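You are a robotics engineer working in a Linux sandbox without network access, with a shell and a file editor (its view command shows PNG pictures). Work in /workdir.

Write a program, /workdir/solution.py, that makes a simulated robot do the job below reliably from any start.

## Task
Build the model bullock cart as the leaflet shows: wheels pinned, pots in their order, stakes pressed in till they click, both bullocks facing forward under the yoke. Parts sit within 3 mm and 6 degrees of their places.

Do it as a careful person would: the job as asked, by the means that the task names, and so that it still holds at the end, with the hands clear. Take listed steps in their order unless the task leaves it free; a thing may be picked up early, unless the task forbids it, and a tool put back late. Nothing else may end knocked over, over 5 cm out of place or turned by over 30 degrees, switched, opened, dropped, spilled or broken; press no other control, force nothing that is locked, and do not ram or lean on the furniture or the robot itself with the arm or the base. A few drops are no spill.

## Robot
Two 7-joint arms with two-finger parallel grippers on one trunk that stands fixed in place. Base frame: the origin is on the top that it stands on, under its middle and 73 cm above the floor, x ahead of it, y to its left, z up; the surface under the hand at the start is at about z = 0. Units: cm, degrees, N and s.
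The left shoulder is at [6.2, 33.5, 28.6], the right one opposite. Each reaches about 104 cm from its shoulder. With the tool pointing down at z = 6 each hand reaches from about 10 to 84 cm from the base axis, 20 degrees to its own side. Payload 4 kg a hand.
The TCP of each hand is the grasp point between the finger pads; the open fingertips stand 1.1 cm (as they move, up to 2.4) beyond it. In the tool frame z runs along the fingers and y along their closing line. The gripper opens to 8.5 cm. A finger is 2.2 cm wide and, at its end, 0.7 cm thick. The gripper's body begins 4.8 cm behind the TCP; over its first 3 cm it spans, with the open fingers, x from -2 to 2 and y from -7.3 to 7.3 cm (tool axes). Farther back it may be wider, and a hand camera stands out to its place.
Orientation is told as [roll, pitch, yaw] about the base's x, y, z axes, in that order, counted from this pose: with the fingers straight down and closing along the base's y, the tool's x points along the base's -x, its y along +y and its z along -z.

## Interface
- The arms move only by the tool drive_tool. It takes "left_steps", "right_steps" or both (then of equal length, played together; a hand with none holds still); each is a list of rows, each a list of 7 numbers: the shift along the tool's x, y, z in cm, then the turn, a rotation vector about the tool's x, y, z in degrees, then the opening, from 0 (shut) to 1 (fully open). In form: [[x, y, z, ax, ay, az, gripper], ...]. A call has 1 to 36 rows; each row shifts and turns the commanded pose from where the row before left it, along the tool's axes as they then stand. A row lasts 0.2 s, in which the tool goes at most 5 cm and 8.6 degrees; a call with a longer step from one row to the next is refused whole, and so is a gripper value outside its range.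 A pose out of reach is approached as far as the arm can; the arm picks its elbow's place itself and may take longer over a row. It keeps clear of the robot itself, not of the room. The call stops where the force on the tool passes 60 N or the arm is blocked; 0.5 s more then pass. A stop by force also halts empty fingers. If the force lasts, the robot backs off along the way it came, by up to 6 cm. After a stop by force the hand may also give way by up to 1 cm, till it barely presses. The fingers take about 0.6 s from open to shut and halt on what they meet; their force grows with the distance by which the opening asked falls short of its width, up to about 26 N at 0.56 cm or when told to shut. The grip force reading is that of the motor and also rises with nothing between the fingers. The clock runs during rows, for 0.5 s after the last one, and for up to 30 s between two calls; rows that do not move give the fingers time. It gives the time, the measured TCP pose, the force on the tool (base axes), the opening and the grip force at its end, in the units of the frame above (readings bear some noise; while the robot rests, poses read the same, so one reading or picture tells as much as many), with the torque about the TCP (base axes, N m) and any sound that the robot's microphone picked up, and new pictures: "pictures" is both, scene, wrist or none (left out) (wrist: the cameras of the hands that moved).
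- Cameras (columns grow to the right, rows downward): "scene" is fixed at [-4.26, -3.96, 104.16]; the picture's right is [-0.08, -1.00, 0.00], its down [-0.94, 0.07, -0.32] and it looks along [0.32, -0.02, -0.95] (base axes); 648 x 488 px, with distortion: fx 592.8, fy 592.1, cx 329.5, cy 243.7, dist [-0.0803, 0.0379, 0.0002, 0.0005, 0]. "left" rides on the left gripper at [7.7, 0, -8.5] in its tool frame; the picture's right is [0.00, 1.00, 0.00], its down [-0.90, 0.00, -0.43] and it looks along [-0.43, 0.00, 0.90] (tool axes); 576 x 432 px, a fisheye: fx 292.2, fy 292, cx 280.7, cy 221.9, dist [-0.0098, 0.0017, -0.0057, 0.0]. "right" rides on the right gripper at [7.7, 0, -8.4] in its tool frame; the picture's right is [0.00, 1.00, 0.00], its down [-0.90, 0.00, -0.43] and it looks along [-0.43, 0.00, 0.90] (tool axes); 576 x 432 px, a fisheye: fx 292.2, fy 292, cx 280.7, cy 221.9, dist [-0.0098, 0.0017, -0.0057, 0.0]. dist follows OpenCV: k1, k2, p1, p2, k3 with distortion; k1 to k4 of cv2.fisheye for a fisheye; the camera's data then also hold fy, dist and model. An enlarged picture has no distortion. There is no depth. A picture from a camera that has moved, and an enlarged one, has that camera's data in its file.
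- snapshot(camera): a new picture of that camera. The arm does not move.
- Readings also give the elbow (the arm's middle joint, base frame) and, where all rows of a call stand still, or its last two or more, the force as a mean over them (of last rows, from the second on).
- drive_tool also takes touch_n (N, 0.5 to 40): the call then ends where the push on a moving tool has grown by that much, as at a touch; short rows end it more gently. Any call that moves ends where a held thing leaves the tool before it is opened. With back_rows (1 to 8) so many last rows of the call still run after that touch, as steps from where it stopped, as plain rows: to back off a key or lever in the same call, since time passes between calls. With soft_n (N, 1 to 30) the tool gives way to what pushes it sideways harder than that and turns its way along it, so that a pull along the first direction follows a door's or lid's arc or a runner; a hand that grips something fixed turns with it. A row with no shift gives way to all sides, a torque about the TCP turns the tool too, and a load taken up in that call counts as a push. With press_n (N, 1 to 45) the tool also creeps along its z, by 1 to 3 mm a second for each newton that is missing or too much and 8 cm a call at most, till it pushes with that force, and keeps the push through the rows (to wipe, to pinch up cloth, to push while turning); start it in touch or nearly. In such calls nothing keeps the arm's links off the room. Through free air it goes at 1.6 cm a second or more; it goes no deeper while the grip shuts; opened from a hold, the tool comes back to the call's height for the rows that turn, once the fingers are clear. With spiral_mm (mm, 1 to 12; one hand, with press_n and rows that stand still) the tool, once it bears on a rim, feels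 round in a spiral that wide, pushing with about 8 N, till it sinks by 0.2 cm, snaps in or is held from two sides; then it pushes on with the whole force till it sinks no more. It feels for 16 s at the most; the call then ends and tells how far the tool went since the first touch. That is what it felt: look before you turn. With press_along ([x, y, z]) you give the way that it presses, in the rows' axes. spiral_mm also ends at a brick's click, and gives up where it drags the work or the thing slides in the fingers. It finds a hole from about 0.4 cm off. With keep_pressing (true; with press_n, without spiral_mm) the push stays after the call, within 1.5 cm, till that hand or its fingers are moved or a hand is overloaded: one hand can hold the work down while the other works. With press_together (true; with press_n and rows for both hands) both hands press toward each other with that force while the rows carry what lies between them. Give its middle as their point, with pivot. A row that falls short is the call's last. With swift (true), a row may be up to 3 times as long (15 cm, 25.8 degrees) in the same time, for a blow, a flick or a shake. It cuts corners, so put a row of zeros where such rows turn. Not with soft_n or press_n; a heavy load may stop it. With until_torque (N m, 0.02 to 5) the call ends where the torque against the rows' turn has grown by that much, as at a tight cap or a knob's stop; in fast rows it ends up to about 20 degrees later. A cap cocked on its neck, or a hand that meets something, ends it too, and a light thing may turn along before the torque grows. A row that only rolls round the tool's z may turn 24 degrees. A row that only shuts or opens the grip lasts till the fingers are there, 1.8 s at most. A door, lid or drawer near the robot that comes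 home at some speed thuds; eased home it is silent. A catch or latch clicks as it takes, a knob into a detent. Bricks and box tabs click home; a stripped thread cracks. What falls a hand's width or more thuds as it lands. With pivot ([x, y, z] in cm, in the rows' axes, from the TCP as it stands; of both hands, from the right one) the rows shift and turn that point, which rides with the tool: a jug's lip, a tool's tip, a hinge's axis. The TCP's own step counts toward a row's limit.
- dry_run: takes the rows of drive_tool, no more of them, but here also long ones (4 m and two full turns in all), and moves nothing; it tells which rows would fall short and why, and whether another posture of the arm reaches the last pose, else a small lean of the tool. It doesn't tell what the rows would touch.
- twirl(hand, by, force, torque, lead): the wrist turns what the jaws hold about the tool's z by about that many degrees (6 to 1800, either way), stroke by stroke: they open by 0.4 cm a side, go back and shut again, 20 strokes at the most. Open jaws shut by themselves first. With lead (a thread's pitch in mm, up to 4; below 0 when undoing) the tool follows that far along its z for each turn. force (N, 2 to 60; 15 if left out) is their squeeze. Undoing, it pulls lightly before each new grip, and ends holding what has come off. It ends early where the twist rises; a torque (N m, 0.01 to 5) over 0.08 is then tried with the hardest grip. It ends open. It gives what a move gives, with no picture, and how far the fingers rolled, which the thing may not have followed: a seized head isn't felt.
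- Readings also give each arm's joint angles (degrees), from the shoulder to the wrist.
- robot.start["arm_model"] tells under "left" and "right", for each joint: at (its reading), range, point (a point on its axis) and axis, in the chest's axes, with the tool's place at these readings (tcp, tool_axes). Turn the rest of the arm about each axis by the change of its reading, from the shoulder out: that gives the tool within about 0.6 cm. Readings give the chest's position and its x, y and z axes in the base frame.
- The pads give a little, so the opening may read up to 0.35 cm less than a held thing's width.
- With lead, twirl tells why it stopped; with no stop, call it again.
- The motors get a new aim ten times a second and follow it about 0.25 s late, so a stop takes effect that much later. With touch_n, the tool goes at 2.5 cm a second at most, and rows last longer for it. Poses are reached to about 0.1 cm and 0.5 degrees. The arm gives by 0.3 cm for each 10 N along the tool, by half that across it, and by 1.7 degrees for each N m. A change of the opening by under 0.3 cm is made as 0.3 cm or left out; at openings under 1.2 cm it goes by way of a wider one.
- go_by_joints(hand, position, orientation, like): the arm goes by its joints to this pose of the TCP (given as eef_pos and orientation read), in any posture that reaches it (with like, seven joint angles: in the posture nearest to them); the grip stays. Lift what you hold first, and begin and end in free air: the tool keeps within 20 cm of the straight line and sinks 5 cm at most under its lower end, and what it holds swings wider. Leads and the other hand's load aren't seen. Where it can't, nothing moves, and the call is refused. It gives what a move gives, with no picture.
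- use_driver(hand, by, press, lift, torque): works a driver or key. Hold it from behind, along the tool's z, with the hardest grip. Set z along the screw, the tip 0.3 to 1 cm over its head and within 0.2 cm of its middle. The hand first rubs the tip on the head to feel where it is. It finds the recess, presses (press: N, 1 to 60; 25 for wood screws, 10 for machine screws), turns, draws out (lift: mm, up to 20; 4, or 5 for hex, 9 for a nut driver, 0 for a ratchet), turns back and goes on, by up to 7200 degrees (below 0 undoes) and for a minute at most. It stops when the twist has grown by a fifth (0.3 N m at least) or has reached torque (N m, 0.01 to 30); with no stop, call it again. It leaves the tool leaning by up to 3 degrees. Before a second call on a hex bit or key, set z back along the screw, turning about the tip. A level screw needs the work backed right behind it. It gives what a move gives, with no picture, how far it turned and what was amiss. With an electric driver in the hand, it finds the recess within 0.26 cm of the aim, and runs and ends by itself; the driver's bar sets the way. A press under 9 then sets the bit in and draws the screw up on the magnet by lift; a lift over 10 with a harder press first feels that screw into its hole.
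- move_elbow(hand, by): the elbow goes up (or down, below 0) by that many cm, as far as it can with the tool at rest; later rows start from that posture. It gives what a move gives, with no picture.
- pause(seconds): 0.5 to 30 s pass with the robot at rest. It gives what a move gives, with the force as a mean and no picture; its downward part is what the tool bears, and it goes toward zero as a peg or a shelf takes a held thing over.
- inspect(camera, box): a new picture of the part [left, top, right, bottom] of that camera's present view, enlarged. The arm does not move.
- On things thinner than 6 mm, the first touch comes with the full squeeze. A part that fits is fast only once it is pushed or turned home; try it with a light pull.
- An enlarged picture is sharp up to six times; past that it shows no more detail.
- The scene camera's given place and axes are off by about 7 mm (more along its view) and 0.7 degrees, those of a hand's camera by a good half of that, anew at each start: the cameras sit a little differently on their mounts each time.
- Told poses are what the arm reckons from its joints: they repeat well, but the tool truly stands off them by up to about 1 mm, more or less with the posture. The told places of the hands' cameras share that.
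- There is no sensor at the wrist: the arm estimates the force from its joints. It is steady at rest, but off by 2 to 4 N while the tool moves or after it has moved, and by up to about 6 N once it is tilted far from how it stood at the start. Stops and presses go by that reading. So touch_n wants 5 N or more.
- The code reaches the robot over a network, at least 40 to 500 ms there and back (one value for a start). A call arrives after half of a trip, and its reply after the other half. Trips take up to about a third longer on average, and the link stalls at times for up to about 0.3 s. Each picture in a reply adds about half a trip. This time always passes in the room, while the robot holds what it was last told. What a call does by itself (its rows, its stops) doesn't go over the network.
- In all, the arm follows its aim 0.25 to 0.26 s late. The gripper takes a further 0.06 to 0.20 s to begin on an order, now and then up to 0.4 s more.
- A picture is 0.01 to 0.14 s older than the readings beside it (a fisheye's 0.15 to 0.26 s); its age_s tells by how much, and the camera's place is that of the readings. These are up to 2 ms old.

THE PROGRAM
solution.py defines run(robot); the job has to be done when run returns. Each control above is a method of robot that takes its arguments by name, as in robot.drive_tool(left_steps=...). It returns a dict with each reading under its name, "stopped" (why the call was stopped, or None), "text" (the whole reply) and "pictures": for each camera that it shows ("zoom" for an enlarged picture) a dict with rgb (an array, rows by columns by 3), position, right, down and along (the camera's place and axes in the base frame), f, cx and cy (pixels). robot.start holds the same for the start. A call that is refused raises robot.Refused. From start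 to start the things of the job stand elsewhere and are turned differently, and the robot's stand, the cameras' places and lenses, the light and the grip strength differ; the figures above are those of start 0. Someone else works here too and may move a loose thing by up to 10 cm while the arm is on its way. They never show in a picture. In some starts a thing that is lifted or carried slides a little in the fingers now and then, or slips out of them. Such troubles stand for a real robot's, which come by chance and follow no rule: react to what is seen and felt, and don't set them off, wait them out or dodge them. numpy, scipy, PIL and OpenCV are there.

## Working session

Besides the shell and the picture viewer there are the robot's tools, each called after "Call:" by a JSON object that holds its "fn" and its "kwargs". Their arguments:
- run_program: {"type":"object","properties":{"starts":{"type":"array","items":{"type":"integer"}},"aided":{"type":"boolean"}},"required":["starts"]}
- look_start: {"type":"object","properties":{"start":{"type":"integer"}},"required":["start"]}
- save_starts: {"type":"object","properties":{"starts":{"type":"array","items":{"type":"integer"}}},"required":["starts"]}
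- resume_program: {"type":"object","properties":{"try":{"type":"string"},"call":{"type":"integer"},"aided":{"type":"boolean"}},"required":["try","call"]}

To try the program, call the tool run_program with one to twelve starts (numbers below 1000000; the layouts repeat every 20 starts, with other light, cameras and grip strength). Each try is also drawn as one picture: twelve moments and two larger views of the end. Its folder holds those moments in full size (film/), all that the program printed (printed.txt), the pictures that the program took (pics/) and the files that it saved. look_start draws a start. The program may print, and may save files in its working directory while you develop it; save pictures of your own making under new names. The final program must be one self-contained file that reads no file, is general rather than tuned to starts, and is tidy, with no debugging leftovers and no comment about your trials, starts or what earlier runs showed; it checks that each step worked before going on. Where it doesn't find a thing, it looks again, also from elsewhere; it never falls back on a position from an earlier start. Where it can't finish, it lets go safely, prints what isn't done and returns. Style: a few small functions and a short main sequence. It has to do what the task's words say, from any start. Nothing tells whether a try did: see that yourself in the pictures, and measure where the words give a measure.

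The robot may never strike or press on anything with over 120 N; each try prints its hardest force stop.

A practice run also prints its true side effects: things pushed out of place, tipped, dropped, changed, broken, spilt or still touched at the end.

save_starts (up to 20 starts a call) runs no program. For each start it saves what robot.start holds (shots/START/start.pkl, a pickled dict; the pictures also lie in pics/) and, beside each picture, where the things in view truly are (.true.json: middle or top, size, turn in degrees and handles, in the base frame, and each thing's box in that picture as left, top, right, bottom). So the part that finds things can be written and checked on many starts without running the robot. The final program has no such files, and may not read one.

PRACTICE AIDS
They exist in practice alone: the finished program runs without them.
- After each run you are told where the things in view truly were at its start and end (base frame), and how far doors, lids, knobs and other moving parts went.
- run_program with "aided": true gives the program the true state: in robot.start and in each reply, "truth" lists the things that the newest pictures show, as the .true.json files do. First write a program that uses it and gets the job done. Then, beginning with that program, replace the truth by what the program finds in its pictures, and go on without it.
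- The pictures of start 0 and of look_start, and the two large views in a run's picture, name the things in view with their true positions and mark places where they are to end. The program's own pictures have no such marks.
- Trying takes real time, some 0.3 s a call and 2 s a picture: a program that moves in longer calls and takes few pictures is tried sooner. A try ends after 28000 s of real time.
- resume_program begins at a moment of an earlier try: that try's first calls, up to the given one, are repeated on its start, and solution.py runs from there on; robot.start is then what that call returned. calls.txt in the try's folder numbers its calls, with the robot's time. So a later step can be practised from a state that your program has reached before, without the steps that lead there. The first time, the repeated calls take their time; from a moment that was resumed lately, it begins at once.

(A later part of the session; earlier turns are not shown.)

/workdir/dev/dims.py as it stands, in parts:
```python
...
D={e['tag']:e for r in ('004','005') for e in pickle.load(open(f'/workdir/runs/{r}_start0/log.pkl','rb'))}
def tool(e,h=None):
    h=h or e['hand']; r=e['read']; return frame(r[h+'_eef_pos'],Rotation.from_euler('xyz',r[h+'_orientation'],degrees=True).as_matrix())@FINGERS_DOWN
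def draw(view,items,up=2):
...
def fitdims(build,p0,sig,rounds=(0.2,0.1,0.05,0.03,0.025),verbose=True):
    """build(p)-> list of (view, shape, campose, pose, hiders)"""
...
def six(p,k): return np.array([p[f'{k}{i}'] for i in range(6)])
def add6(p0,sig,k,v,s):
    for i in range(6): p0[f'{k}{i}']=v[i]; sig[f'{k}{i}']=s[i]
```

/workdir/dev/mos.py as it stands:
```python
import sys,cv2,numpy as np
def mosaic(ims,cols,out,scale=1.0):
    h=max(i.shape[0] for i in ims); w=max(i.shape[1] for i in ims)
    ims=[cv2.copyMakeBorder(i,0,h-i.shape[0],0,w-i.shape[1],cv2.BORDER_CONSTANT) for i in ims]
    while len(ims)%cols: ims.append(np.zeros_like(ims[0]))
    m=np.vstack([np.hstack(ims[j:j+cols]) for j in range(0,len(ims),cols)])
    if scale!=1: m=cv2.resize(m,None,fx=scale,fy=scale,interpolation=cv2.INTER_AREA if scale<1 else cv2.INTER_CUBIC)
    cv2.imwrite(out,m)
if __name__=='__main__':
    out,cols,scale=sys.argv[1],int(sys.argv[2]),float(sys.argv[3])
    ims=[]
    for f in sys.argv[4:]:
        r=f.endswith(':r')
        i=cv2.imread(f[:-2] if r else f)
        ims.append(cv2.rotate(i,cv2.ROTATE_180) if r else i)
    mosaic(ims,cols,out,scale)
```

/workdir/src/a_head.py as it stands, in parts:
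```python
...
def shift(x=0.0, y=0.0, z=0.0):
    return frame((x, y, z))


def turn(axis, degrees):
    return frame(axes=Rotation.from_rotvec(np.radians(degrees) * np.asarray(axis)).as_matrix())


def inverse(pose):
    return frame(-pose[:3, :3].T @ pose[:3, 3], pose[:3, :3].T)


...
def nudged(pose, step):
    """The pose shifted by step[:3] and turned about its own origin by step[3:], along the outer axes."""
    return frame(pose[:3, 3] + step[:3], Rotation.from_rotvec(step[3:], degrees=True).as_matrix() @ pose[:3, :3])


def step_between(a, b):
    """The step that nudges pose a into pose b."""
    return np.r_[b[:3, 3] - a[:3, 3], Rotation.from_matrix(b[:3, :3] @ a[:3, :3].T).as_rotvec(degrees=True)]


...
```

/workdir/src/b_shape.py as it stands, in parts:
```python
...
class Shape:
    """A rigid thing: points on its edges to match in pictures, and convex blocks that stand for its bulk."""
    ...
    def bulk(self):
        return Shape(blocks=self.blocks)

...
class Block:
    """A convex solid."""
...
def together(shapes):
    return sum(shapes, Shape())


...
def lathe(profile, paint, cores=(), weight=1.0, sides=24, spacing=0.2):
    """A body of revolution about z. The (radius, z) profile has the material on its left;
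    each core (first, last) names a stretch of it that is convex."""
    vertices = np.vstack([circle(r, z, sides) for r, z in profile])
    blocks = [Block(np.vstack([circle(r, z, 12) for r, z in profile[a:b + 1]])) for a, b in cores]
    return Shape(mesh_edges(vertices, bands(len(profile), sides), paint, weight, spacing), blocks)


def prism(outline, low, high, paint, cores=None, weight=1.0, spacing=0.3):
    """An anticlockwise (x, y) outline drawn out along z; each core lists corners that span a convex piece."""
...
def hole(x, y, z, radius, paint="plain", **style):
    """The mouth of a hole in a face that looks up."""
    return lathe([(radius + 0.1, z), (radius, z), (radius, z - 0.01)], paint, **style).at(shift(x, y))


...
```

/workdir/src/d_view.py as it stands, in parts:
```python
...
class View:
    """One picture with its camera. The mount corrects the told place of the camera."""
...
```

View /workdir/v/a.png

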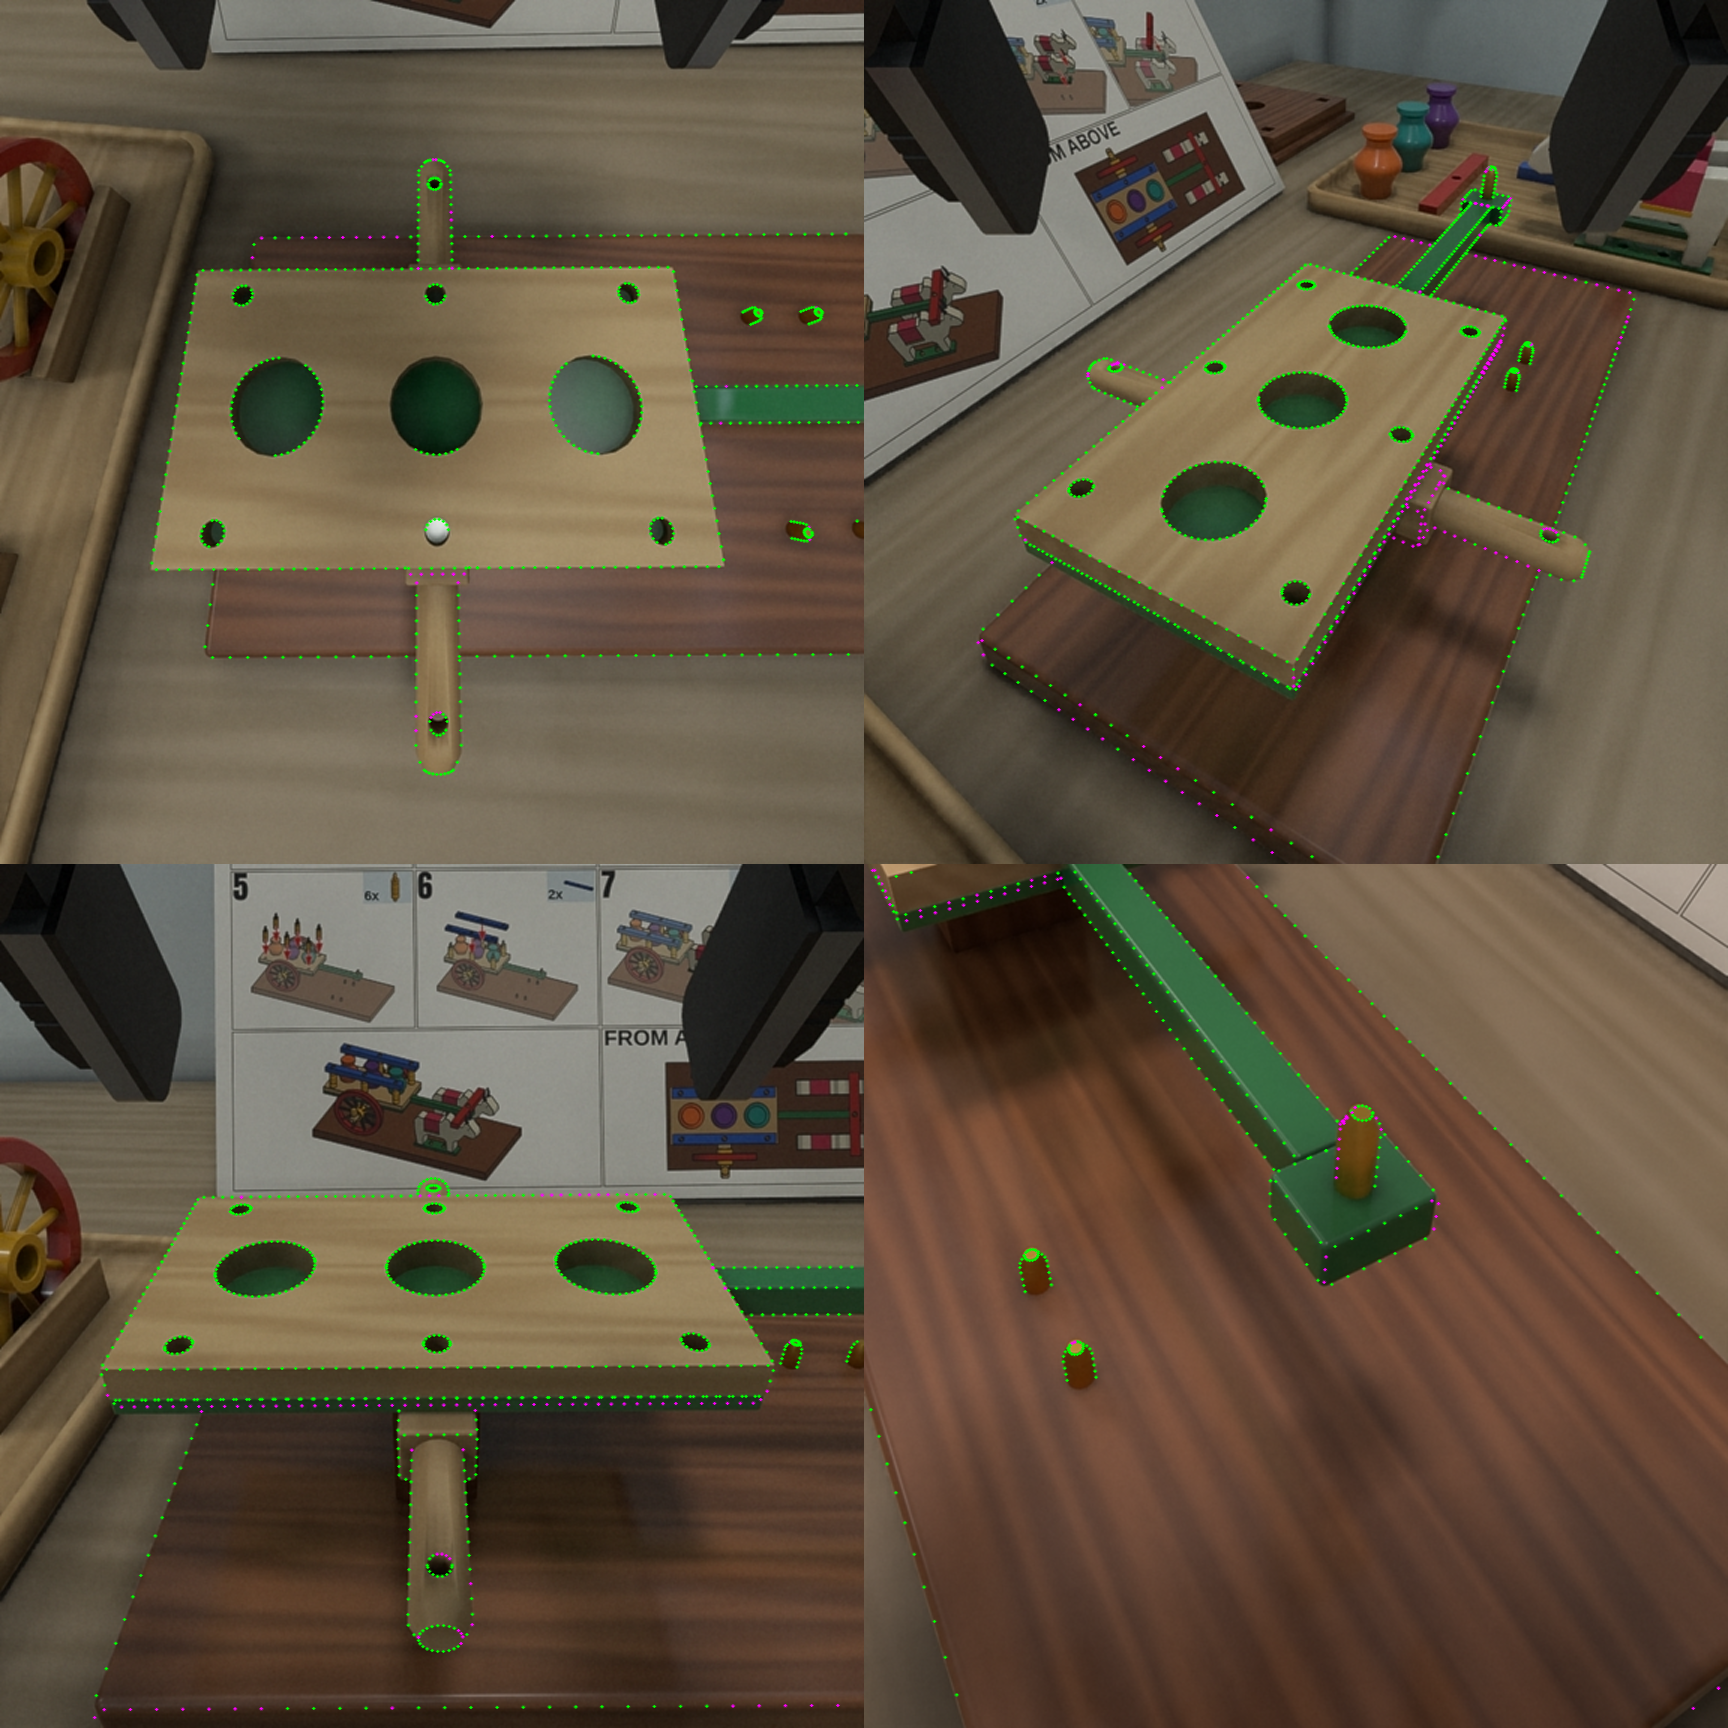

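```bash
cat > /workdir/dev/fit_parts.py <<'EOF'
exec(open('/workdir/dev/dims.py').read())
import functools
M={'left':nudged(np.eye(4),np.array([-.026,.304,.037,-.187,.354,-.046])),'right':nudged(np.eye(4),np.array([-.066,.202,.492,-.1,-.149,-.449]))}
def drop(w): return np.sqrt(5.7**2-(w/2-.49)**2)-4.28
def fingers(e,h):
    w=e['read'][h+'_width']; t=1.06+drop(w)
    return together(box((-1.1,1.1),sorted((s*(w/2-.05),s*(w/2+.75))),(t-3.75,t))+box((-1.6,1.6),sorted((s*(w/2+.2),s*(w/2+1.6))),(t-9,t-3.4))+box((-.8,.8),sorted((s*(w/2+.2),s*(w/2+1.4))),(t-4,t-.6)) for s in (-1,1)).at(tool(e,h)).blocks
def job(mk,g,groups,sg=0.08):
    """groups: list of (pose, tags, holder)"""
    mkc=functools.lru_cache(3)(lambda t:mk(dict(t)))
    p0=dict(g); sig={'*':sg}; S=[]
    for i,(pose,tags,holder) in enumerate(groups):
        add6(p0,sig,f'_g{i}',[0]*6,[.3,.3,.3,2,2,2] if holder else [.3,.3,.1,.1,.1,1])
        for t in tags:
            e=D[t]; add6(p0,sig,'_'+t,[0]*6,[.05,.05,.05,.01,.01,.01])
            S.append((View(e['pic'],M[e['hand']]),t,i,pose,tool(e,holder) if holder else np.eye(4),fingers(e,e['hand'])+(fingers(e,holder) if holder else [])))
    C=[s[0].pose.copy() for s in S]
    def build(p):
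        s=mkc(tuple((k,p[k]) for k in g))
        return [(v,s,nudged(c,six(p,'_'+t)),base@nudged(pose,six(p,f'_g{i}')),h) for (v,t,i,pose,base,h),c in zip(S,C)]
    p=fitdims(build,p0,sig,rounds=(.25,.15,.08,.04,.03,.025))
    for i in range(len(groups)): print('  pose',nudged(groups[i][0],six(p,f'_g{i}'))[:3,3],six(p,f'_g{i}')[3:])
    out=[]
    for v,s,c,q,h in build(p): v.pose=c; out.append(draw(v,[(s,q,h)],1))
    return out
up=FINGERS_DOWN; ims=[]
which=sys.argv[1:]
if 'stake' in which:
    mk=lambda p:lathe([(0,p['z0']),(p['r0'],p['z0']),(p['r1'],p['z1']),(p['r1'],0),(p['R'],0),(p['R'],p['za']),(p['rg'],p['zb']),(p['R'],p['zc']),(p['R'],p['zd']),(p['rg'],p['ze']),(p['R'],p['zf']),(p['R'],p['zs']),(p['r2'],p['zs']),(p['r2'],p['z2']),(p['r3'],p['z3']),(0,p['z3'])],'yellow',[(0,3),(4,11),(12,15)])
    g=dict(z0=-.7,r0=.16,r1=.31,z1=-.45,R=.6,za=.55,rg=.52,zb=.8,zc=1.05,zd=2.35,ze=2.6,zf=2.75,zs=3.3,r2=.27,z2=4.3,r3=.14,z3=4.6)
    o=job(mk,g,[(shift(z=4.4)@up,['stake0z','stake90z','stake_ownz'],'left'),(shift(27.65,32.2,1.5),['stake0','stake1'][1:] if 0 else [],None)]); ims+=[o[1],o[2]]
if 'pin' in which:
    mk=lambda p:lathe([(0,p['z0']),(p['r0'],p['z0']),(p['r1'],p['z1']),(p['r1'],0),(p['ra'],0),(p['R'],p['za']),(p['R'],p['zb']),(p['rb'],p['zt']),(0,p['zt'])],'yellow',[(0,3),(4,8)])
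    g=dict(z0=-1.6,r0=.1,r1=.2,z1=-1.33,ra=.52,R=.6,za=.08,zb=1.05,rb=.47,zt=1.2)
    o=job(mk,g,[(shift(z=2.52)@up,['pin0z','pin90z','pin_ownz'],'left'),(shift(27.03,25.5,2.4),['pin1','pin2'],None)],.04); ims+=[o[1],o[2]]
if 'wheel' in which:
    def mk(p):
        s=lathe([(p['ri'],-p['t']),(p['rc'],-p['t']),(p['R'],-p['tc']),(p['R'],p['tc']),(p['rc'],p['t']),(p['ri'],p['t']),(p['ri'],-p['t'])],'red',sides=40,spacing=.3)
        for k in range(12): s+=Shape(blocks=[Block([(r*np.cos(a),r*np.sin(a),z) for r in (3.75,4.45) for a in np.radians([30*k,30*k+30]) for z in (-.5,.5)])])
        s+=lathe([(p['b'],-p['h']),(p['hr'],-p['h']),(p['hr'],p['h']),(p['b'],p['h']),(p['b'],-p['h'])],'yellow',[(1,2)])
        return s.at(turn(X,90))
    g=dict(ri=3.6,t=.55,rc=4.4,R=4.5,tc=.45,b=.67,h=1.1,hr=1.1)
    o=job(mk,g,[(shift(z=5.55),['wheel0z','wheel90z','wheel_ownz'],'left'),(shift(21.75,20.5,5.1)@turn(Z,-5),['wheel1','wheel2'],None)]); ims+=[o[2],o[3]]
if 'pot' in which:
    n=10
    mk=lambda p:lathe([(0,0)]+[(p[f'r{i}'],p[f'z{i}'] if i else 0) for i in range(n)]+[(0,p[f'z{n-1}'])],'teal',[(0,3),(3,7),(7,11)],sides=32)
    g={}
    for i,(r,z) in enumerate([(1.1,0),(1.23,.2),(1.23,1.05),(1.68,1.95),(1.75,2.28),(1.68,2.65),(1.05,3.85),(1.0,4.2),(1.25,4.6),(1.25,5.0)]): g[f'r{i}']=r; g[f'z{i}']=z
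    o=job(mk,g,[(shift(z=5.9)@up,['pot0z','pot90z','pot_ownz'],'right'),(shift(42.3,-35.2,.6),['pot0','pot1','pot2'],None),(shift(42.3,-29,.6),['pot1','pot2'],None)]); ims+=[o[1],o[4]]
if 'bar' in which:
    mk=lambda p:box((-p['l'],p['l']),(-p['w'],p['w']),(0,p['h']))+together(hole(k*p['d'],0,p['h'],p['r']) for k in (-1,0,1))
    o=job(mk,dict(l=7.2,w=.7,h=1,d=6,r=.37),[(shift(26.8,-38,.6),['rail0','rail2','bull1','bull0'],None),(shift(26.8,-42.2,.6),['rail0','rail2'],None)]); 
    mk=lambda p:box((-p['l'],p['l']),(-p['w'],p['w']),(0,p['h']))+hole(0,0,p['h'],p['r'])
    o=job(mk,dict(l=5.8,w=.7,h=1,r=.37),[(shift(37.4,-32.7,.6)@turn(Z,90),['pot0','pot1','bull0','pot2'],None)]); 
if 'bull' in which:
    O=[(2.28,0.5),(3.38,0.5),(3.5,2.9),(4.61,3.45),(5.58,4.83),(7.07,4.54),(7.87,5.0),(7.82,5.69),(6.5,7.29),(5.8,7.24),(5.38,6.3),(3.14,6.3),(2.68,7.25),(1.97,7.35),(1.39,6.3),(-1.98,6.15),(-3.07,6.25),(-3.85,5.45),(-3.67,3.0),(-3.43,0.5),(-2.3,0.5),(-2.18,2.52),(-1.66,3.0),(1.6,2.99),(2.24,2.52)]
    g=dict(w=1.0,sw=1.04,s0=-1.97,s1=.7,sl=3.9,sh=6.4,pl=4.05,pw=1.0,ph=.5)
    for i,(a,b) in enumerate(O): g[f'x{i}']=a; g[f'z{i}']=b
    def mk(p):
        s=prism([(p[f'x{i}'],p[f'z{i}']) for i in range(len(O))],-p['w'],p['w'],'white',cores=[(0,1,2,23,24),(19,20,21,22,18),(18,22,23,2,3,4,10,11,14,15,16,17),(4,5,6,7,8,9,10),(11,12,13,14)]).at(turn(X,90))
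        return s+box((p['s0'],p['s1']),(-p['sw'],p['sw']),(p['sl'],p['sh']),'pink')+box((-p['pl'],p['pl']),(-p['pw'],p['pw']),(0,p['ph']),'green')
    e=D['bull_pre']; q=shift(23.5,-33.4,.6)
    o=job(mk,g,[(inverse(tool(e))@q,['bull0z','bull90z','bull_ownz'],'right'),(q,['bull0','bull1','bull2','bull3'],None)],.1); ims+=[o[0],o[2],o[4],o[5]]
mosaic(ims,4,'/workdir/v/a.png',0.8)
EOF
cd /workdir && time python3 dev/fit_parts.py stake pin wheel pot bar bull
```

```text
rms px 0.809 agree 0.85 z0=-0.762(0.032) r0=0.183(0.042) r1=0.316(0.017) z1=-0.519(0.055) R=0.585(0.008) za=0.548(0.080) rg=0.552(0.030) zb=0.792(0.079) zc=1.044(0.079) zd=2.347(0.080) ze=2.598(0.079) zf=2.751(0.079) zs=3.217(0.024) r2=0.277(0.009) z2=4.254(0.056) r3=0.135(0.022) z3=4.533(0.043)
  pose [-0.132 -0.103  4.365] [ 0.671 -0.791  0.09 ]
  pose [27.65 32.2   1.5 ] [0. 0. 0.]
rms px 0.742 agree 0.79 z0=-1.597(0.031) r0=0.101(0.027) r1=0.197(0.008) z1=-1.334(0.037) ra=0.518(0.037) R=0.590(0.008) za=0.071(0.030) zb=1.051(0.029) rb=0.473(0.033) zt=1.194(0.024)
  pose [-0.135 -0.087  2.638] [-0.478 -0.188  0.105]
  pose [27.014 25.478  2.409] [-0.     0.001  0.006]
rms px 0.454 agree 0.8 ri=3.568(0.009) t=0.502(0.004) rc=4.365(0.011) R=4.466(0.011) tc=0.384(0.019) b=0.647(0.012) h=1.060(0.008) hr=1.092(0.005)
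  pose [-0.069 -0.126  5.504] [0.593 0.233 0.673]
  pose [21.785 20.487  5.107] [ 0.014 -0.    -0.181]
rms px 0.474 agree 0.86 r0=1.109(0.024) z0=0.000(0.080) r1=1.242(0.011) z1=0.191(0.033) r2=1.234(0.016) z2=1.049(0.042) r3=1.697(0.023) z3=1.997(0.056) r4=1.768(0.008) z4=2.285(0.045) r5=1.712(0.017) z5=2.676(0.035) r6=0.948(0.020) z6=3.780(0.038) r7=0.910(0.038) z7=4.235(0.074) r8=1.095(0.034) z8=4.666(0.073) r9=1.248(0.006) z9=4.958(0.016)
  pose [-0.104  0.082  5.907] [-0.48  0.09 -0.18]
  pose [ 42.332 -35.152   0.628] [-0.002 -0.    -0.037]
  pose [ 42.326 -28.976   0.631] [-0.003 -0.012  0.005]
rms px 0.42 agree 0.8 l=7.272(0.019) w=0.691(0.003) h=0.520(0.038) d=6.076(0.015) r=0.396(0.004)
  pose [ 26.91  -37.873   0.623] [ 0.005 -0.018  0.147]
  pose [ 26.925 -42.119   0.607] [-0.011 -0.013  0.114]
rms px 0.247 agree 0.97 l=5.738(0.020) w=0.686(0.005) h=0.963(0.021) r=0.376(0.012)
  pose [ 37.425 -32.685   0.645] [0.001 0.006 0.12 ]
rms px 0.463 agree 0.74 w=0.962(0.004) sw=1.011(0.007) s0=-1.997(0.012) s1=0.764(0.012) sl=3.529(0.030) sh=6.337(0.017) pl=4.000(0.010) pw=1.119(0.009) ph=0.491(0.014) x0=2.350(0.038) z0=0.533(0.045) x1=3.359(0.019) z1=0.516(0.022) x2=3.450(0.024) z2=2.822(0.034) x3=4.574(0.055) z3=3.437(0.055) x4=5.573(0.039) z4=4.860(0.039) x5=7.036(0.065) z5=4.517(0.027) x6=7.869(0.025) z6=4.995(0.027) x7=7.779(0.043) z7=5.606(0.064) x8=6.429(0.040) z8=7.238(0.031) x9=5.825(0.024) z9=7.287(0.037) x10=5.379(0.022) z10=6.203(0.027) x11=3.191(0.030) z11=6.166(0.029) x12=2.783(0.018) z12=7.132(0.026) x13=1.949(0.018) z13=7.274(0.029) x14=1.331(0.017) z14=6.280(0.028) x15=-1.971(0.099) z15=6.065(0.035) x16=-3.113(0.066) z16=6.179(0.033) x17=-3.885(0.016) z17=5.537(0.031) x18=-3.699(0.019) z18=3.001(0.097) x19=-3.361(0.022) z19=0.520(0.046) x20=-2.341(0.026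) z20=0.541(0.043) x21=-2.143(0.041) z21=2.522(0.071) x22=-1.664(0.063) z22=3.012(0.024) x23=1.581(0.070) z23=2.919(0.025) x24=2.236(0.040) z24=2.473(0.061)
  pose [-0.936 -0.041  7.204] [0.649 0.248 0.127]
  pose [ 23.535 -33.305   0.44 ] [ 0.002 -0.021  0.17 ]
real	0m20.720s
user	0m24.200s
sys	0m0.227s
```

View /workdir/v/a.png

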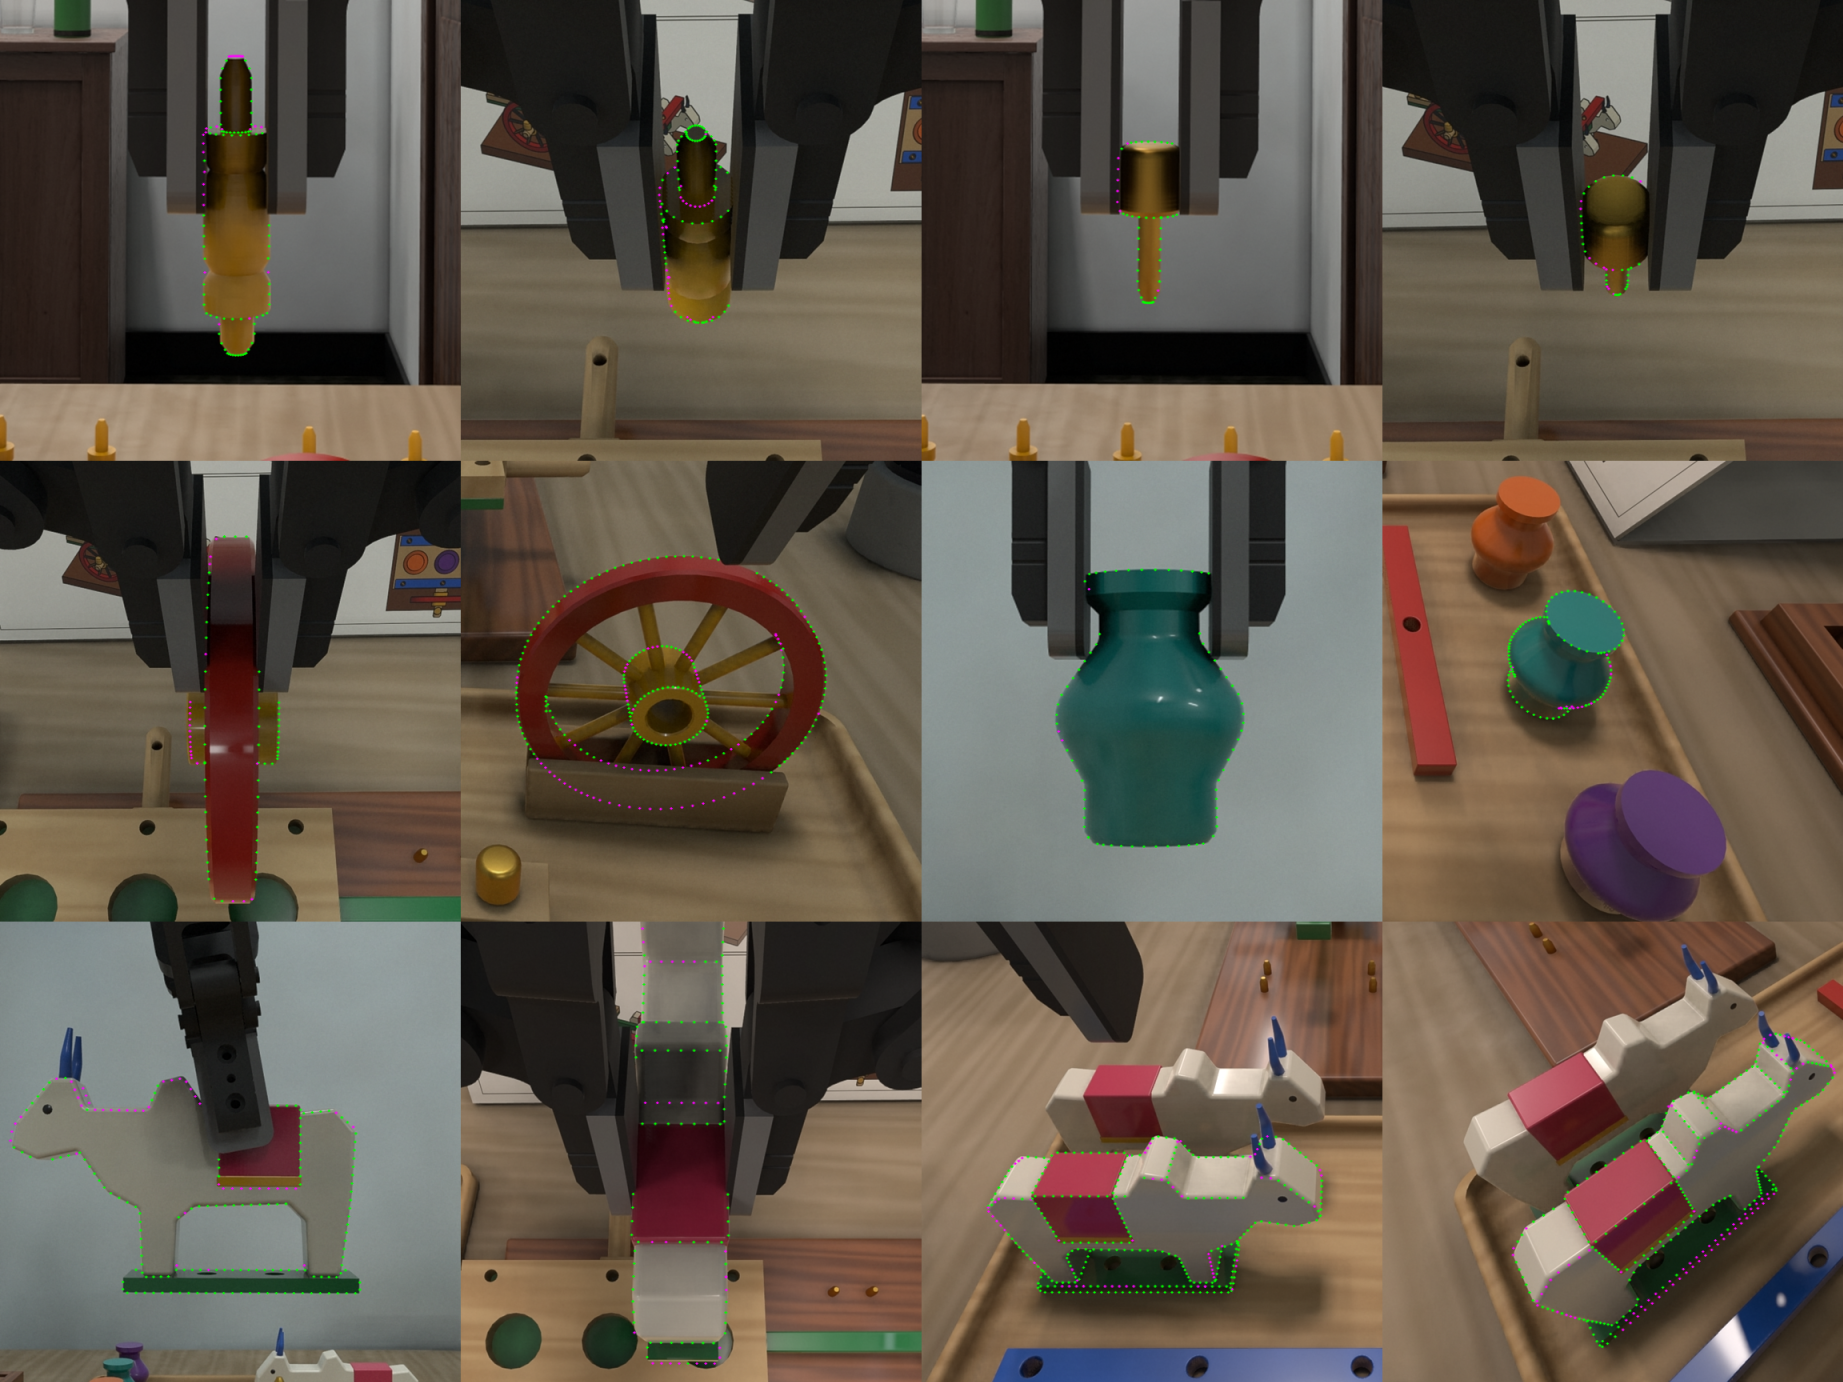

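```bash
cat > /workdir/dev/fit_fing.py <<'EOF'
exec(open('/workdir/dev/dims.py').read())
import functools
def drop(w,p): return np.sqrt(p['L']**2-(w/2-p['o'])**2)-np.sqrt(p['L']**2-(4.25-p['o'])**2)
def pads(w,p):
    a,l,r=p['a'],p['l'],p['r']
    arc=[(a-r+r*np.cos(t),-r+r*np.sin(t)) for t in np.radians([0,22.5,45,67.5,90])]
    out=[(-a,-l),(a,-l)]+arc+[(-x,z) for x,z in arc[::-1]]
    f=prism(out,-p['t'],-p['i'],'black',spacing=.2).at(turn(X,90))
    f+=prism([(-p['bl'],p['t']),(-p['bt'],p['t']),(-p['bt'],p['bc']),(-p['bz'],p['by']),(-p['bl'],p['by'])],-p['bx'],p['bx'],'black',spacing=.2).at(turn(Y,-90))
    f+=box((-1.45,1.45),(0.15,1.6),(-9,-3.15)).bulk()+box((-1.4,1.4),(1.0,2.9),(-9,-3.2)).bulk()
    f=f.at(shift(0,w/2,p['tip']+drop(w,p)))
    return f+f.at(turn(Z,180))
@functools.lru_cache(4)
def cart():
    s=box((-7.5,7.5),(-4,4),(7.0,8.4))
    for x in (-1,0,1):
        s+=hole(x*4.6,0,8.4,1.33)
        for y in (-1,1): s+=hole(x*6,y*3.2,8.4,.32,sides=16)
    s+=box((7.5,17.5),(-.49,.49),(7.1,8),'green')+box((17.5,19.1),(-1,1),(7.1,8),'green')+peg(18.3,0,8,9.6,.3)
    for y in (-1,1):
        for x in (-1,1): s+=peg(14.1+x*1.2,y*3.8,1.4,2.5,.275)
    return s
g=dict(a=1.1,l=3.75,r=.45,t=.75,i=0,tip=1.06,L=5.7,o=.49,bl=3.2,bt=.6,bc=1.2,bz=1.1,by=1.4,bx=.75)
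p0=dict(g); sig={'*':0.1,'tip':.1,'l':.01,'bl':.001}
add6(p0,sig,'mL',[-.026,.304,.037,-.187,.354,-.046],[.4]*6); add6(p0,sig,'mR',[-.066,.202,.492,-.1,-.149,-.449],[.4]*6)
add6(p0,sig,'c',[30.26,3.42,0.04,0,0,-89.6],[.2,.2,.01,.001,.001,1])
ctags=[f'deck{i}z' for i in range(7)]+[f'front{i}z' for i in range(3)]
ftags=['own_1z','own_0.5z','own_0.25z','own_1','own_0.5','own_0.25','deck0','deck2','trayR0','front1','front0','pot_pre','bull_pre','pot_ownz']
otags=['hand90_1z','hand90_0.5z','hand90_0.25z','hand0_1z','hand0_0.25z']
for t in ctags+['hand90','hand0']: add6(p0,sig,'_'+t,[0]*6,[.05,.05,.05,.04,.04,.04] if 'hand' not in t else [.1]*6)
V={t:View(D[t]['pic']) for t in ctags+ftags+otags}
padc=functools.lru_cache(20)(lambda w,t:pads(w,dict(t)))
def build(p):
    k=tuple((n,p[n]) for n in g); pose=nudged(np.eye(4),six(p,'c')); out=[]
    cam=lambda t:V[t].told@nudged(np.eye(4),six(p,'mL' if D[t]['hand']=='left' else 'mR'))
    for t in ctags: out.append((V[t],cart(),nudged(cam(t),six(p,'_'+t)),pose,padc(8.5,k).at(tool(D[t])).blocks))
    for t in ftags: out.append((V[t],padc(D[t]['read'][D[t]['hand']+'_width'],k),cam(t),tool(D[t]),[]))
    for t in otags: out.append((V[t],padc(D[t]['read']['left_width'],k),nudged(cam(t),six(p,'_'+t.split('_')[0])),tool(D[t],'left'),[]))
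    return out
p=fitdims(build,p0,sig,rounds=(.15,.08,.04,.025))
for t in ctags+['hand90','hand0']: print(t,six(p,'_'+t)[:3],end=';')
b=build(p); ims=[]
for i in (10,12,18,23,24,27):
    v,s,c,q,h=b[i]; v.pose=c; ims.append(draw(v,[(s,q,h)],1))
mosaic(ims,3,'/workdir/v/a.png')
for h in('left','right'):
    print(h,[ (inverse(tool(e))@View(e['pic']).told)[:3,3].round(2).tolist() for e in list(D.values()) if e['hand']==h][::12])
EOF
cd /workdir && time python3 dev/fit_fing.py
```

```text
rms px 0.334 agree 0.91 a=1.094(0.005) l=3.744(0.008) r=0.484(0.022) t=0.658(0.005) i=-0.000(0.003) tip=1.194(0.022) L=5.718(0.087) o=0.574(0.039) bl=3.200(0.001) bt=0.654(0.013) bc=1.145(0.020) bz=1.140(0.044) by=1.344(0.007) bx=0.694(0.007) mL0=0.024(0.012) mL1=0.344(0.013) mL2=0.016(0.018) mL3=-0.183(0.039) mL4=0.240(0.049) mL5=-0.033(0.039) mR0=-0.183(0.014) mR1=0.214(0.016) mR2=0.404(0.020) mR3=0.019(0.071) mR4=-0.087(0.061) mR5=-0.297(0.051) c0=30.276(0.018) c1=3.415(0.017) c2=0.043(0.010) c3=0.000(0.001) c4=0.000(0.001) c5=-89.594(0.052)
deck0z [ 0.01  -0.023  0.006];deck1z [ 0.021 -0.005 -0.003];deck2z [0.025 0.029 0.002];deck3z [ 0.037 -0.019 -0.011];deck4z [ 0.066 -0.028 -0.002];deck5z [ 0.005  0.068 -0.034];deck6z [-0.017 -0.017 -0.038];front0z [ 0.031 -0.054 -0.001];front1z [-0.121  0.013  0.021];front2z [-0.057  0.036 -0.003];hand90 [-0.168  0.025  0.014];hand0 [-0.2    0.02   0.016];left [[7.67, -0.05, -8.45], [7.67, -0.02, -8.45], [7.61, -0.03, -8.5], [7.71, -0.06, -8.46], [7.66, 0.02, -8.46]]
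right [[7.66, -0.14, -8.44], [7.56, -0.07, -8.43], [7.66, -0.14, -8.44], [7.66, -0.14, -8.44], [7.54, 0.05, -8.46]]
real	0m8.554s
user	0m8.904s
sys	0m0.271s
```

View /workdir/v/a.png

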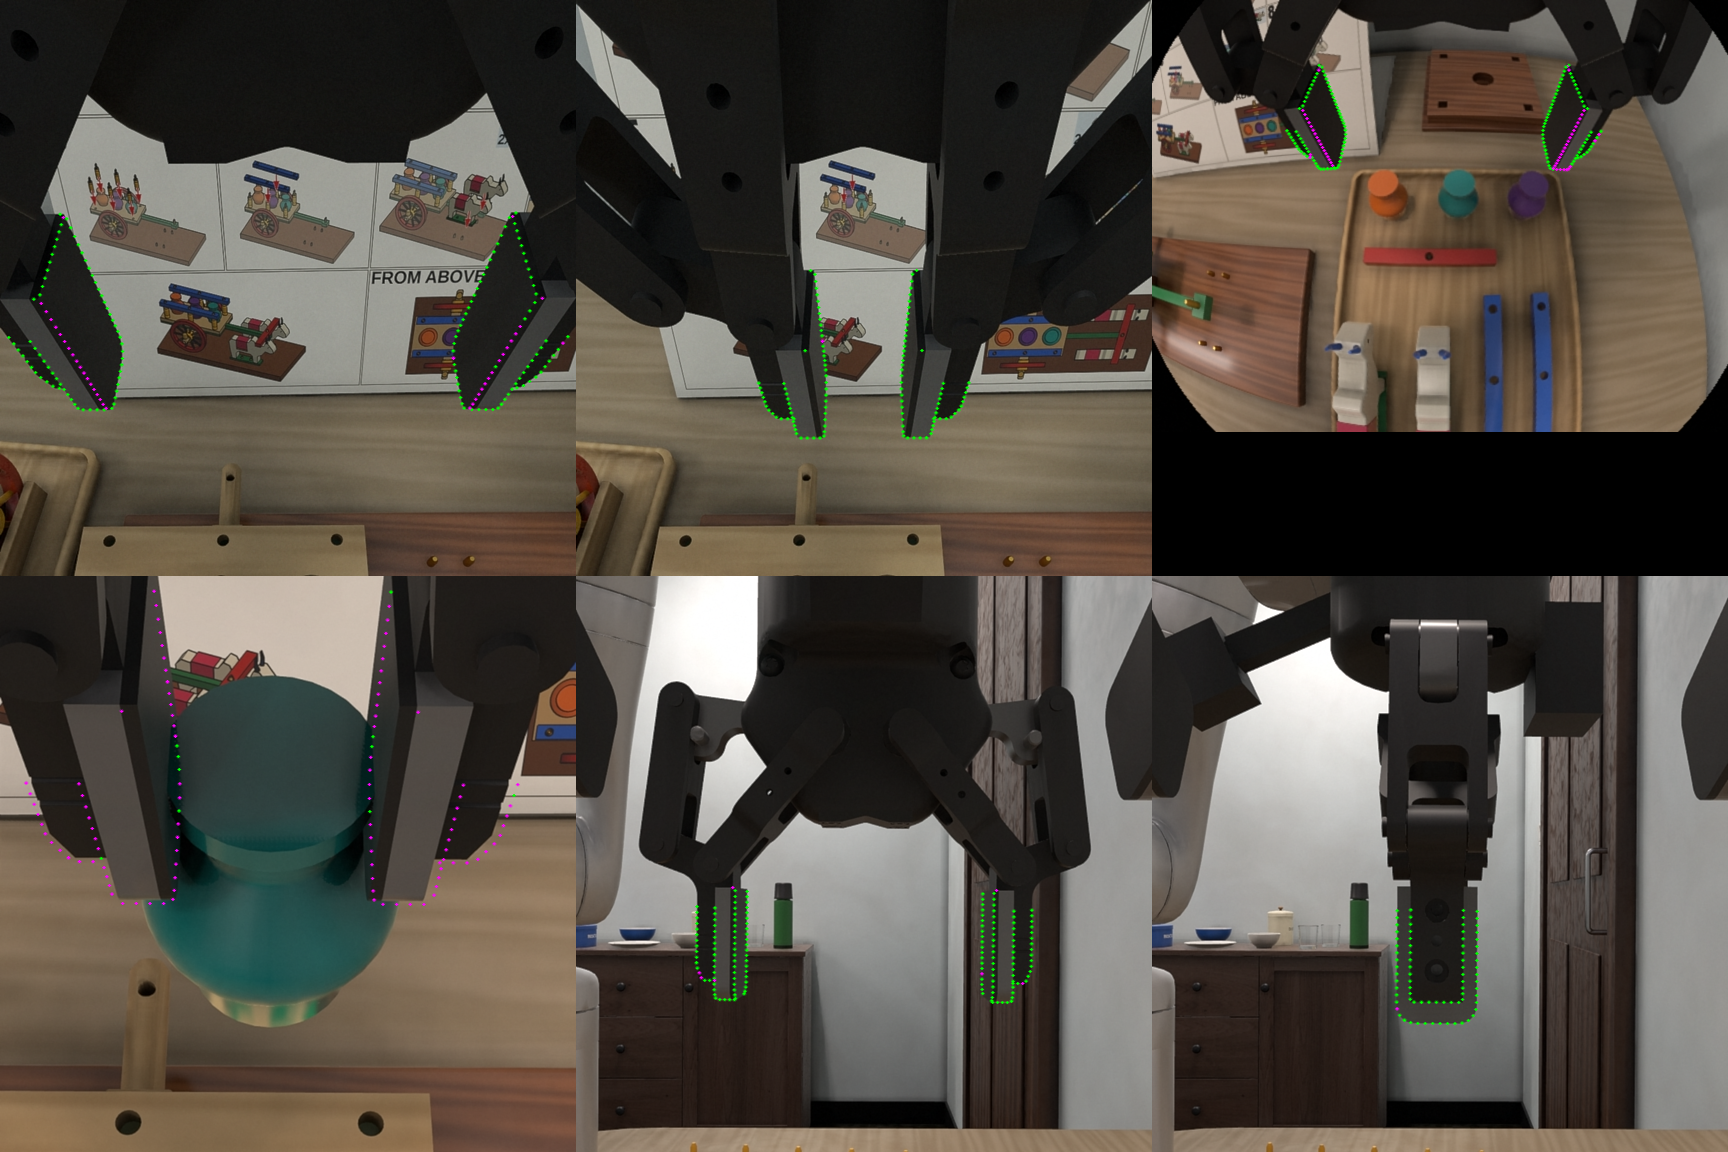

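```bash
cat > /workdir/dev/t1.py <<'EOF'
exec(open('/workdir/dev/dims.py').read())
for h in('left','right'):
    ref=None
    for t,e in D.items():
        if e['hand']!=h or e['pic'].get('model')!='fisheye' or t[:4] in('hand','own_','stak','whee','pin0','pin9','pot0','pot9','bull') and 'pre' not in t: continue
        T=tool(e); rel=inverse(T)@View(e['pic']).told
        if ref is None: ref=rel
        s=step_between(ref,rel)
        print(h,t,e['read'][h+'_eef_pos'],e['read'][h+'_orientation'],rel[:3,3].round(2),'world',(T[:3,:3]@(rel[:3,3]-[7.65,0,-8.45])).round(2),s[3:].round(2))
for s in range(0,20,2):
    d=pickle.load(open(f'/workdir/shots/{s}/start.pkl','rb'))
    print(s,[ (inverse(tool(dict(read=d),h))@View(d['pictures'][h]).told)[:3,3].round(2).tolist() for h in('left','right')],[d['pictures']['left'][k] for k in('f','fy','cx','cy','dist')])
EOF
cd /workdir && python3 dev/t1.py
```

```text
left deck0 [36.12, 3.48, 19.41] [0.0, 0.0, 0.0] [ 7.67 -0.05 -8.45] world [-0.02 -0.05 -0.  ] [0. 0. 0.]
left deck1 [32.02, 1.8, 18.75] [0.0, -0.1, -44.7] [ 7.66 -0.02 -8.44] world [-0.02 -0.   -0.01] [ 0.04 -0.03  0.06]
left deck2 [30.2, 1.11, 18.76] [-0.4, 0.0, -90.1] [ 7.66  0.02 -8.44] world [ 0.02  0.01 -0.01] [0.01 0.03 0.02]
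left deck3 [32.01, 5.24, 18.75] [-0.1, -0.2, 44.8] [ 7.7  -0.05 -8.47] world [-0.   -0.07  0.02] [-0.03 -0.02 -0.01]
left deck4 [30.33, 5.85, 18.79] [0.1, -0.2, 90.0] [ 7.73  0.   -8.44] world [-0.   -0.08 -0.01] [ 0.   -0.09  0.08]
left deck5 [27.27, 8.77, 18.5] [-0.2, -30.3, -60.0] [ 7.66 -0.01 -8.43] world [-0.01 -0.01 -0.03] [ 0.05 -0.03  0.03]
left deck6 [24.96, 3.51, 16.73] [0.2, -35.3, -0.1] [ 7.67 -0.02 -8.45] world [-0.01 -0.02 -0.02] [ 0.01 -0.09  0.05]
left trayL0 [33.7, 24.04, 15.38] [-0.2, 0.1, 0.2] [ 7.65 -0.02 -8.48] world [-0.   -0.02  0.03] [-0.03 -0.04  0.06]
left trayL1 [28.11, 27.32, 14.54] [0.1, -29.5, -90.4] [ 7.68 -0.03 -8.46] world [-0.03  0.03 -0.01] [ 0.06 -0.01 -0.02]
left trayL2 [27.67, 26.44, 14.69] [-0.9, -26.0, -72.1] [ 7.64  0.   -8.45] world [ 0.01 -0.01 -0.  ] [ 0.07 -0.01  0.06]
left stake_pre [31.94, 31.82, 5.9] [0.2, 0.2, -5.2] [ 7.65 -0.05 -8.47] world [-0.01 -0.05  0.02] [-0.03 -0.01  0.01]
left pin_pre [31.34, 25.08, 4.93] [0.3, 0.1, -5.0] [ 7.68 -0.06 -8.48] world [-0.04 -0.06  0.03] [-0.05 -0.03  0.03]
left pin_own [33.04, 0.02, 24.05] [0.2, -0.2, 0.0] [ 7.69 -0.07 -8.45] world [-0.04 -0.07 -0.  ] [-0.03 -0.07 -0.03]
left wheel_pre [35.7, 19.21, 10.59] [0.1, 0.1, -4.8] [ 7.68 -0.04 -8.44] world [-0.03 -0.03 -0.01] [-0.   -0.09 -0.02]
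right trayR0 [37.52, -34.06, 17.41] [0.1, 0.0, 0.0] [ 7.51  0.05 -8.44] world [ 0.14  0.05 -0.01] [0. 0. 0.]
right trayR1 [32.04, -36.55, 16.56] [-0.1, -20.0, 89.8] [ 7.61 -0.16 -8.43] world [ 0.16  0.04 -0.  ] [ 0.1  -0.03 -0.02]
right trayR2 [30.23, -35.88, 16.55] [-0.1, -19.8, 45.2] [ 7.56 -0.07 -8.43] world [0.12 0.02 0.01] [ 0.04  0.06 -0.05]
right trayR3 [30.32, -35.16, 16.49] [-0.7, -20.2, 29.2] [ 7.54 -0.05 -8.45] world [0.11 0.01 0.04] [ 0.11  0.03 -0.03]
right front0 [35.99, -12.92, 16.53] [0.1, 0.0, 0.0] [ 7.53  0.04 -8.43] world [ 0.12  0.04 -0.02] [ 0.04  0.08 -0.01]
right front1 [30.34, -14.47, 15.88] [-0.1, -19.9, 90.1] [ 7.64 -0.16 -8.43] world [ 0.16  0.02 -0.01] [ 0.05  0.01 -0.01]
right front2 [28.97, -14.5, 15.86] [-1.0, -24.8, 60.6] [ 7.58 -0.12 -8.41] world [ 0.15  0.01 -0.01] [ 0.02  0.04 -0.05]
right pot_pre [42.3, -35.25, 6.53] [0.1, -0.2, -0.1] [ 7.54  0.05 -8.46] world [0.11 0.05 0.01] [ 0.09  0.04 -0.04]
right pot_own [32.99, -0.04, 24.01] [-0.5, -0.1, 0.3] [ 7.51  0.05 -8.49] world [0.14 0.05 0.04] [-0.01  0.1   0.02]
right bull_pre [23.82, -33.37, 7.84] [-0.1, 10.3, 0.0] [ 7.57  0.05 -8.47] world [0.09 0.05 0.01] [-0.    0.04  0.  ]
0 [[7.67, -0.03, -8.47], [7.54, 0.05, -8.45]] [292.2, 292.0, 280.7, 221.9, array([-0.01 ,  0.002, -0.006,  0.   ])]
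2 [[7.74, -0.01, -8.46], [7.7, -0.13, -8.46]] [292.2, 292.0, 280.7, 221.9, array([-0.01 ,  0.002, -0.006,  0.   ])]
4 [[7.74, -0.03, -8.45], [7.55, -0.15, -8.44]] [292.2, 292.0, 280.7, 221.9, array([-0.01 ,  0.002, -0.006,  0.   ])]
6 [[7.66, 0.02, -8.47], [7.91, 0.05, -8.45]] [292.2, 292.0, 280.7, 221.9, array([-0.01 ,  0.002, -0.006,  0.   ])]
8 [[7.73, 0.02, -8.45], [7.62, -0.12, -8.48]] [292.2, 292.0, 280.7, 221.9, array([-0.01 ,  0.002, -0.006,  0.   ])]
10 [[7.72, -0.02, -8.46], [7.61, -0.09, -8.45]] [292.2, 292.0, 280.7, 221.9, array([-0.01 ,  0.002, -0.006,  0.   ])]
12 [[7.7, 0.03, -8.43], [7.79, -0.08, -8.45]] [292.2, 292.0, 280.7, 221.9, array([-0.01 ,  0.002, -0.006,  0.   ])]
14 [[7.71, 0.05, -8.44], [7.83, -0.12, -8.43]] [292.2, 292.0, 280.7, 221.9, array([-0.01 ,  0.002, -0.006,  0.   ])]
16 [[7.7, -0.01, -8.42], [7.54, -0.12, -8.47]] [292.2, 292.0, 280.7, 221.9, array([-0.01 ,  0.002, -0.006,  0.   ])]
18 [[7.7, 0.0, -8.45], [7.61, -0.15, -8.45]] [292.2, 292.0, 280.7, 221.9, array([-0.01 ,  0.002, -0.006,  0.   ])]
```

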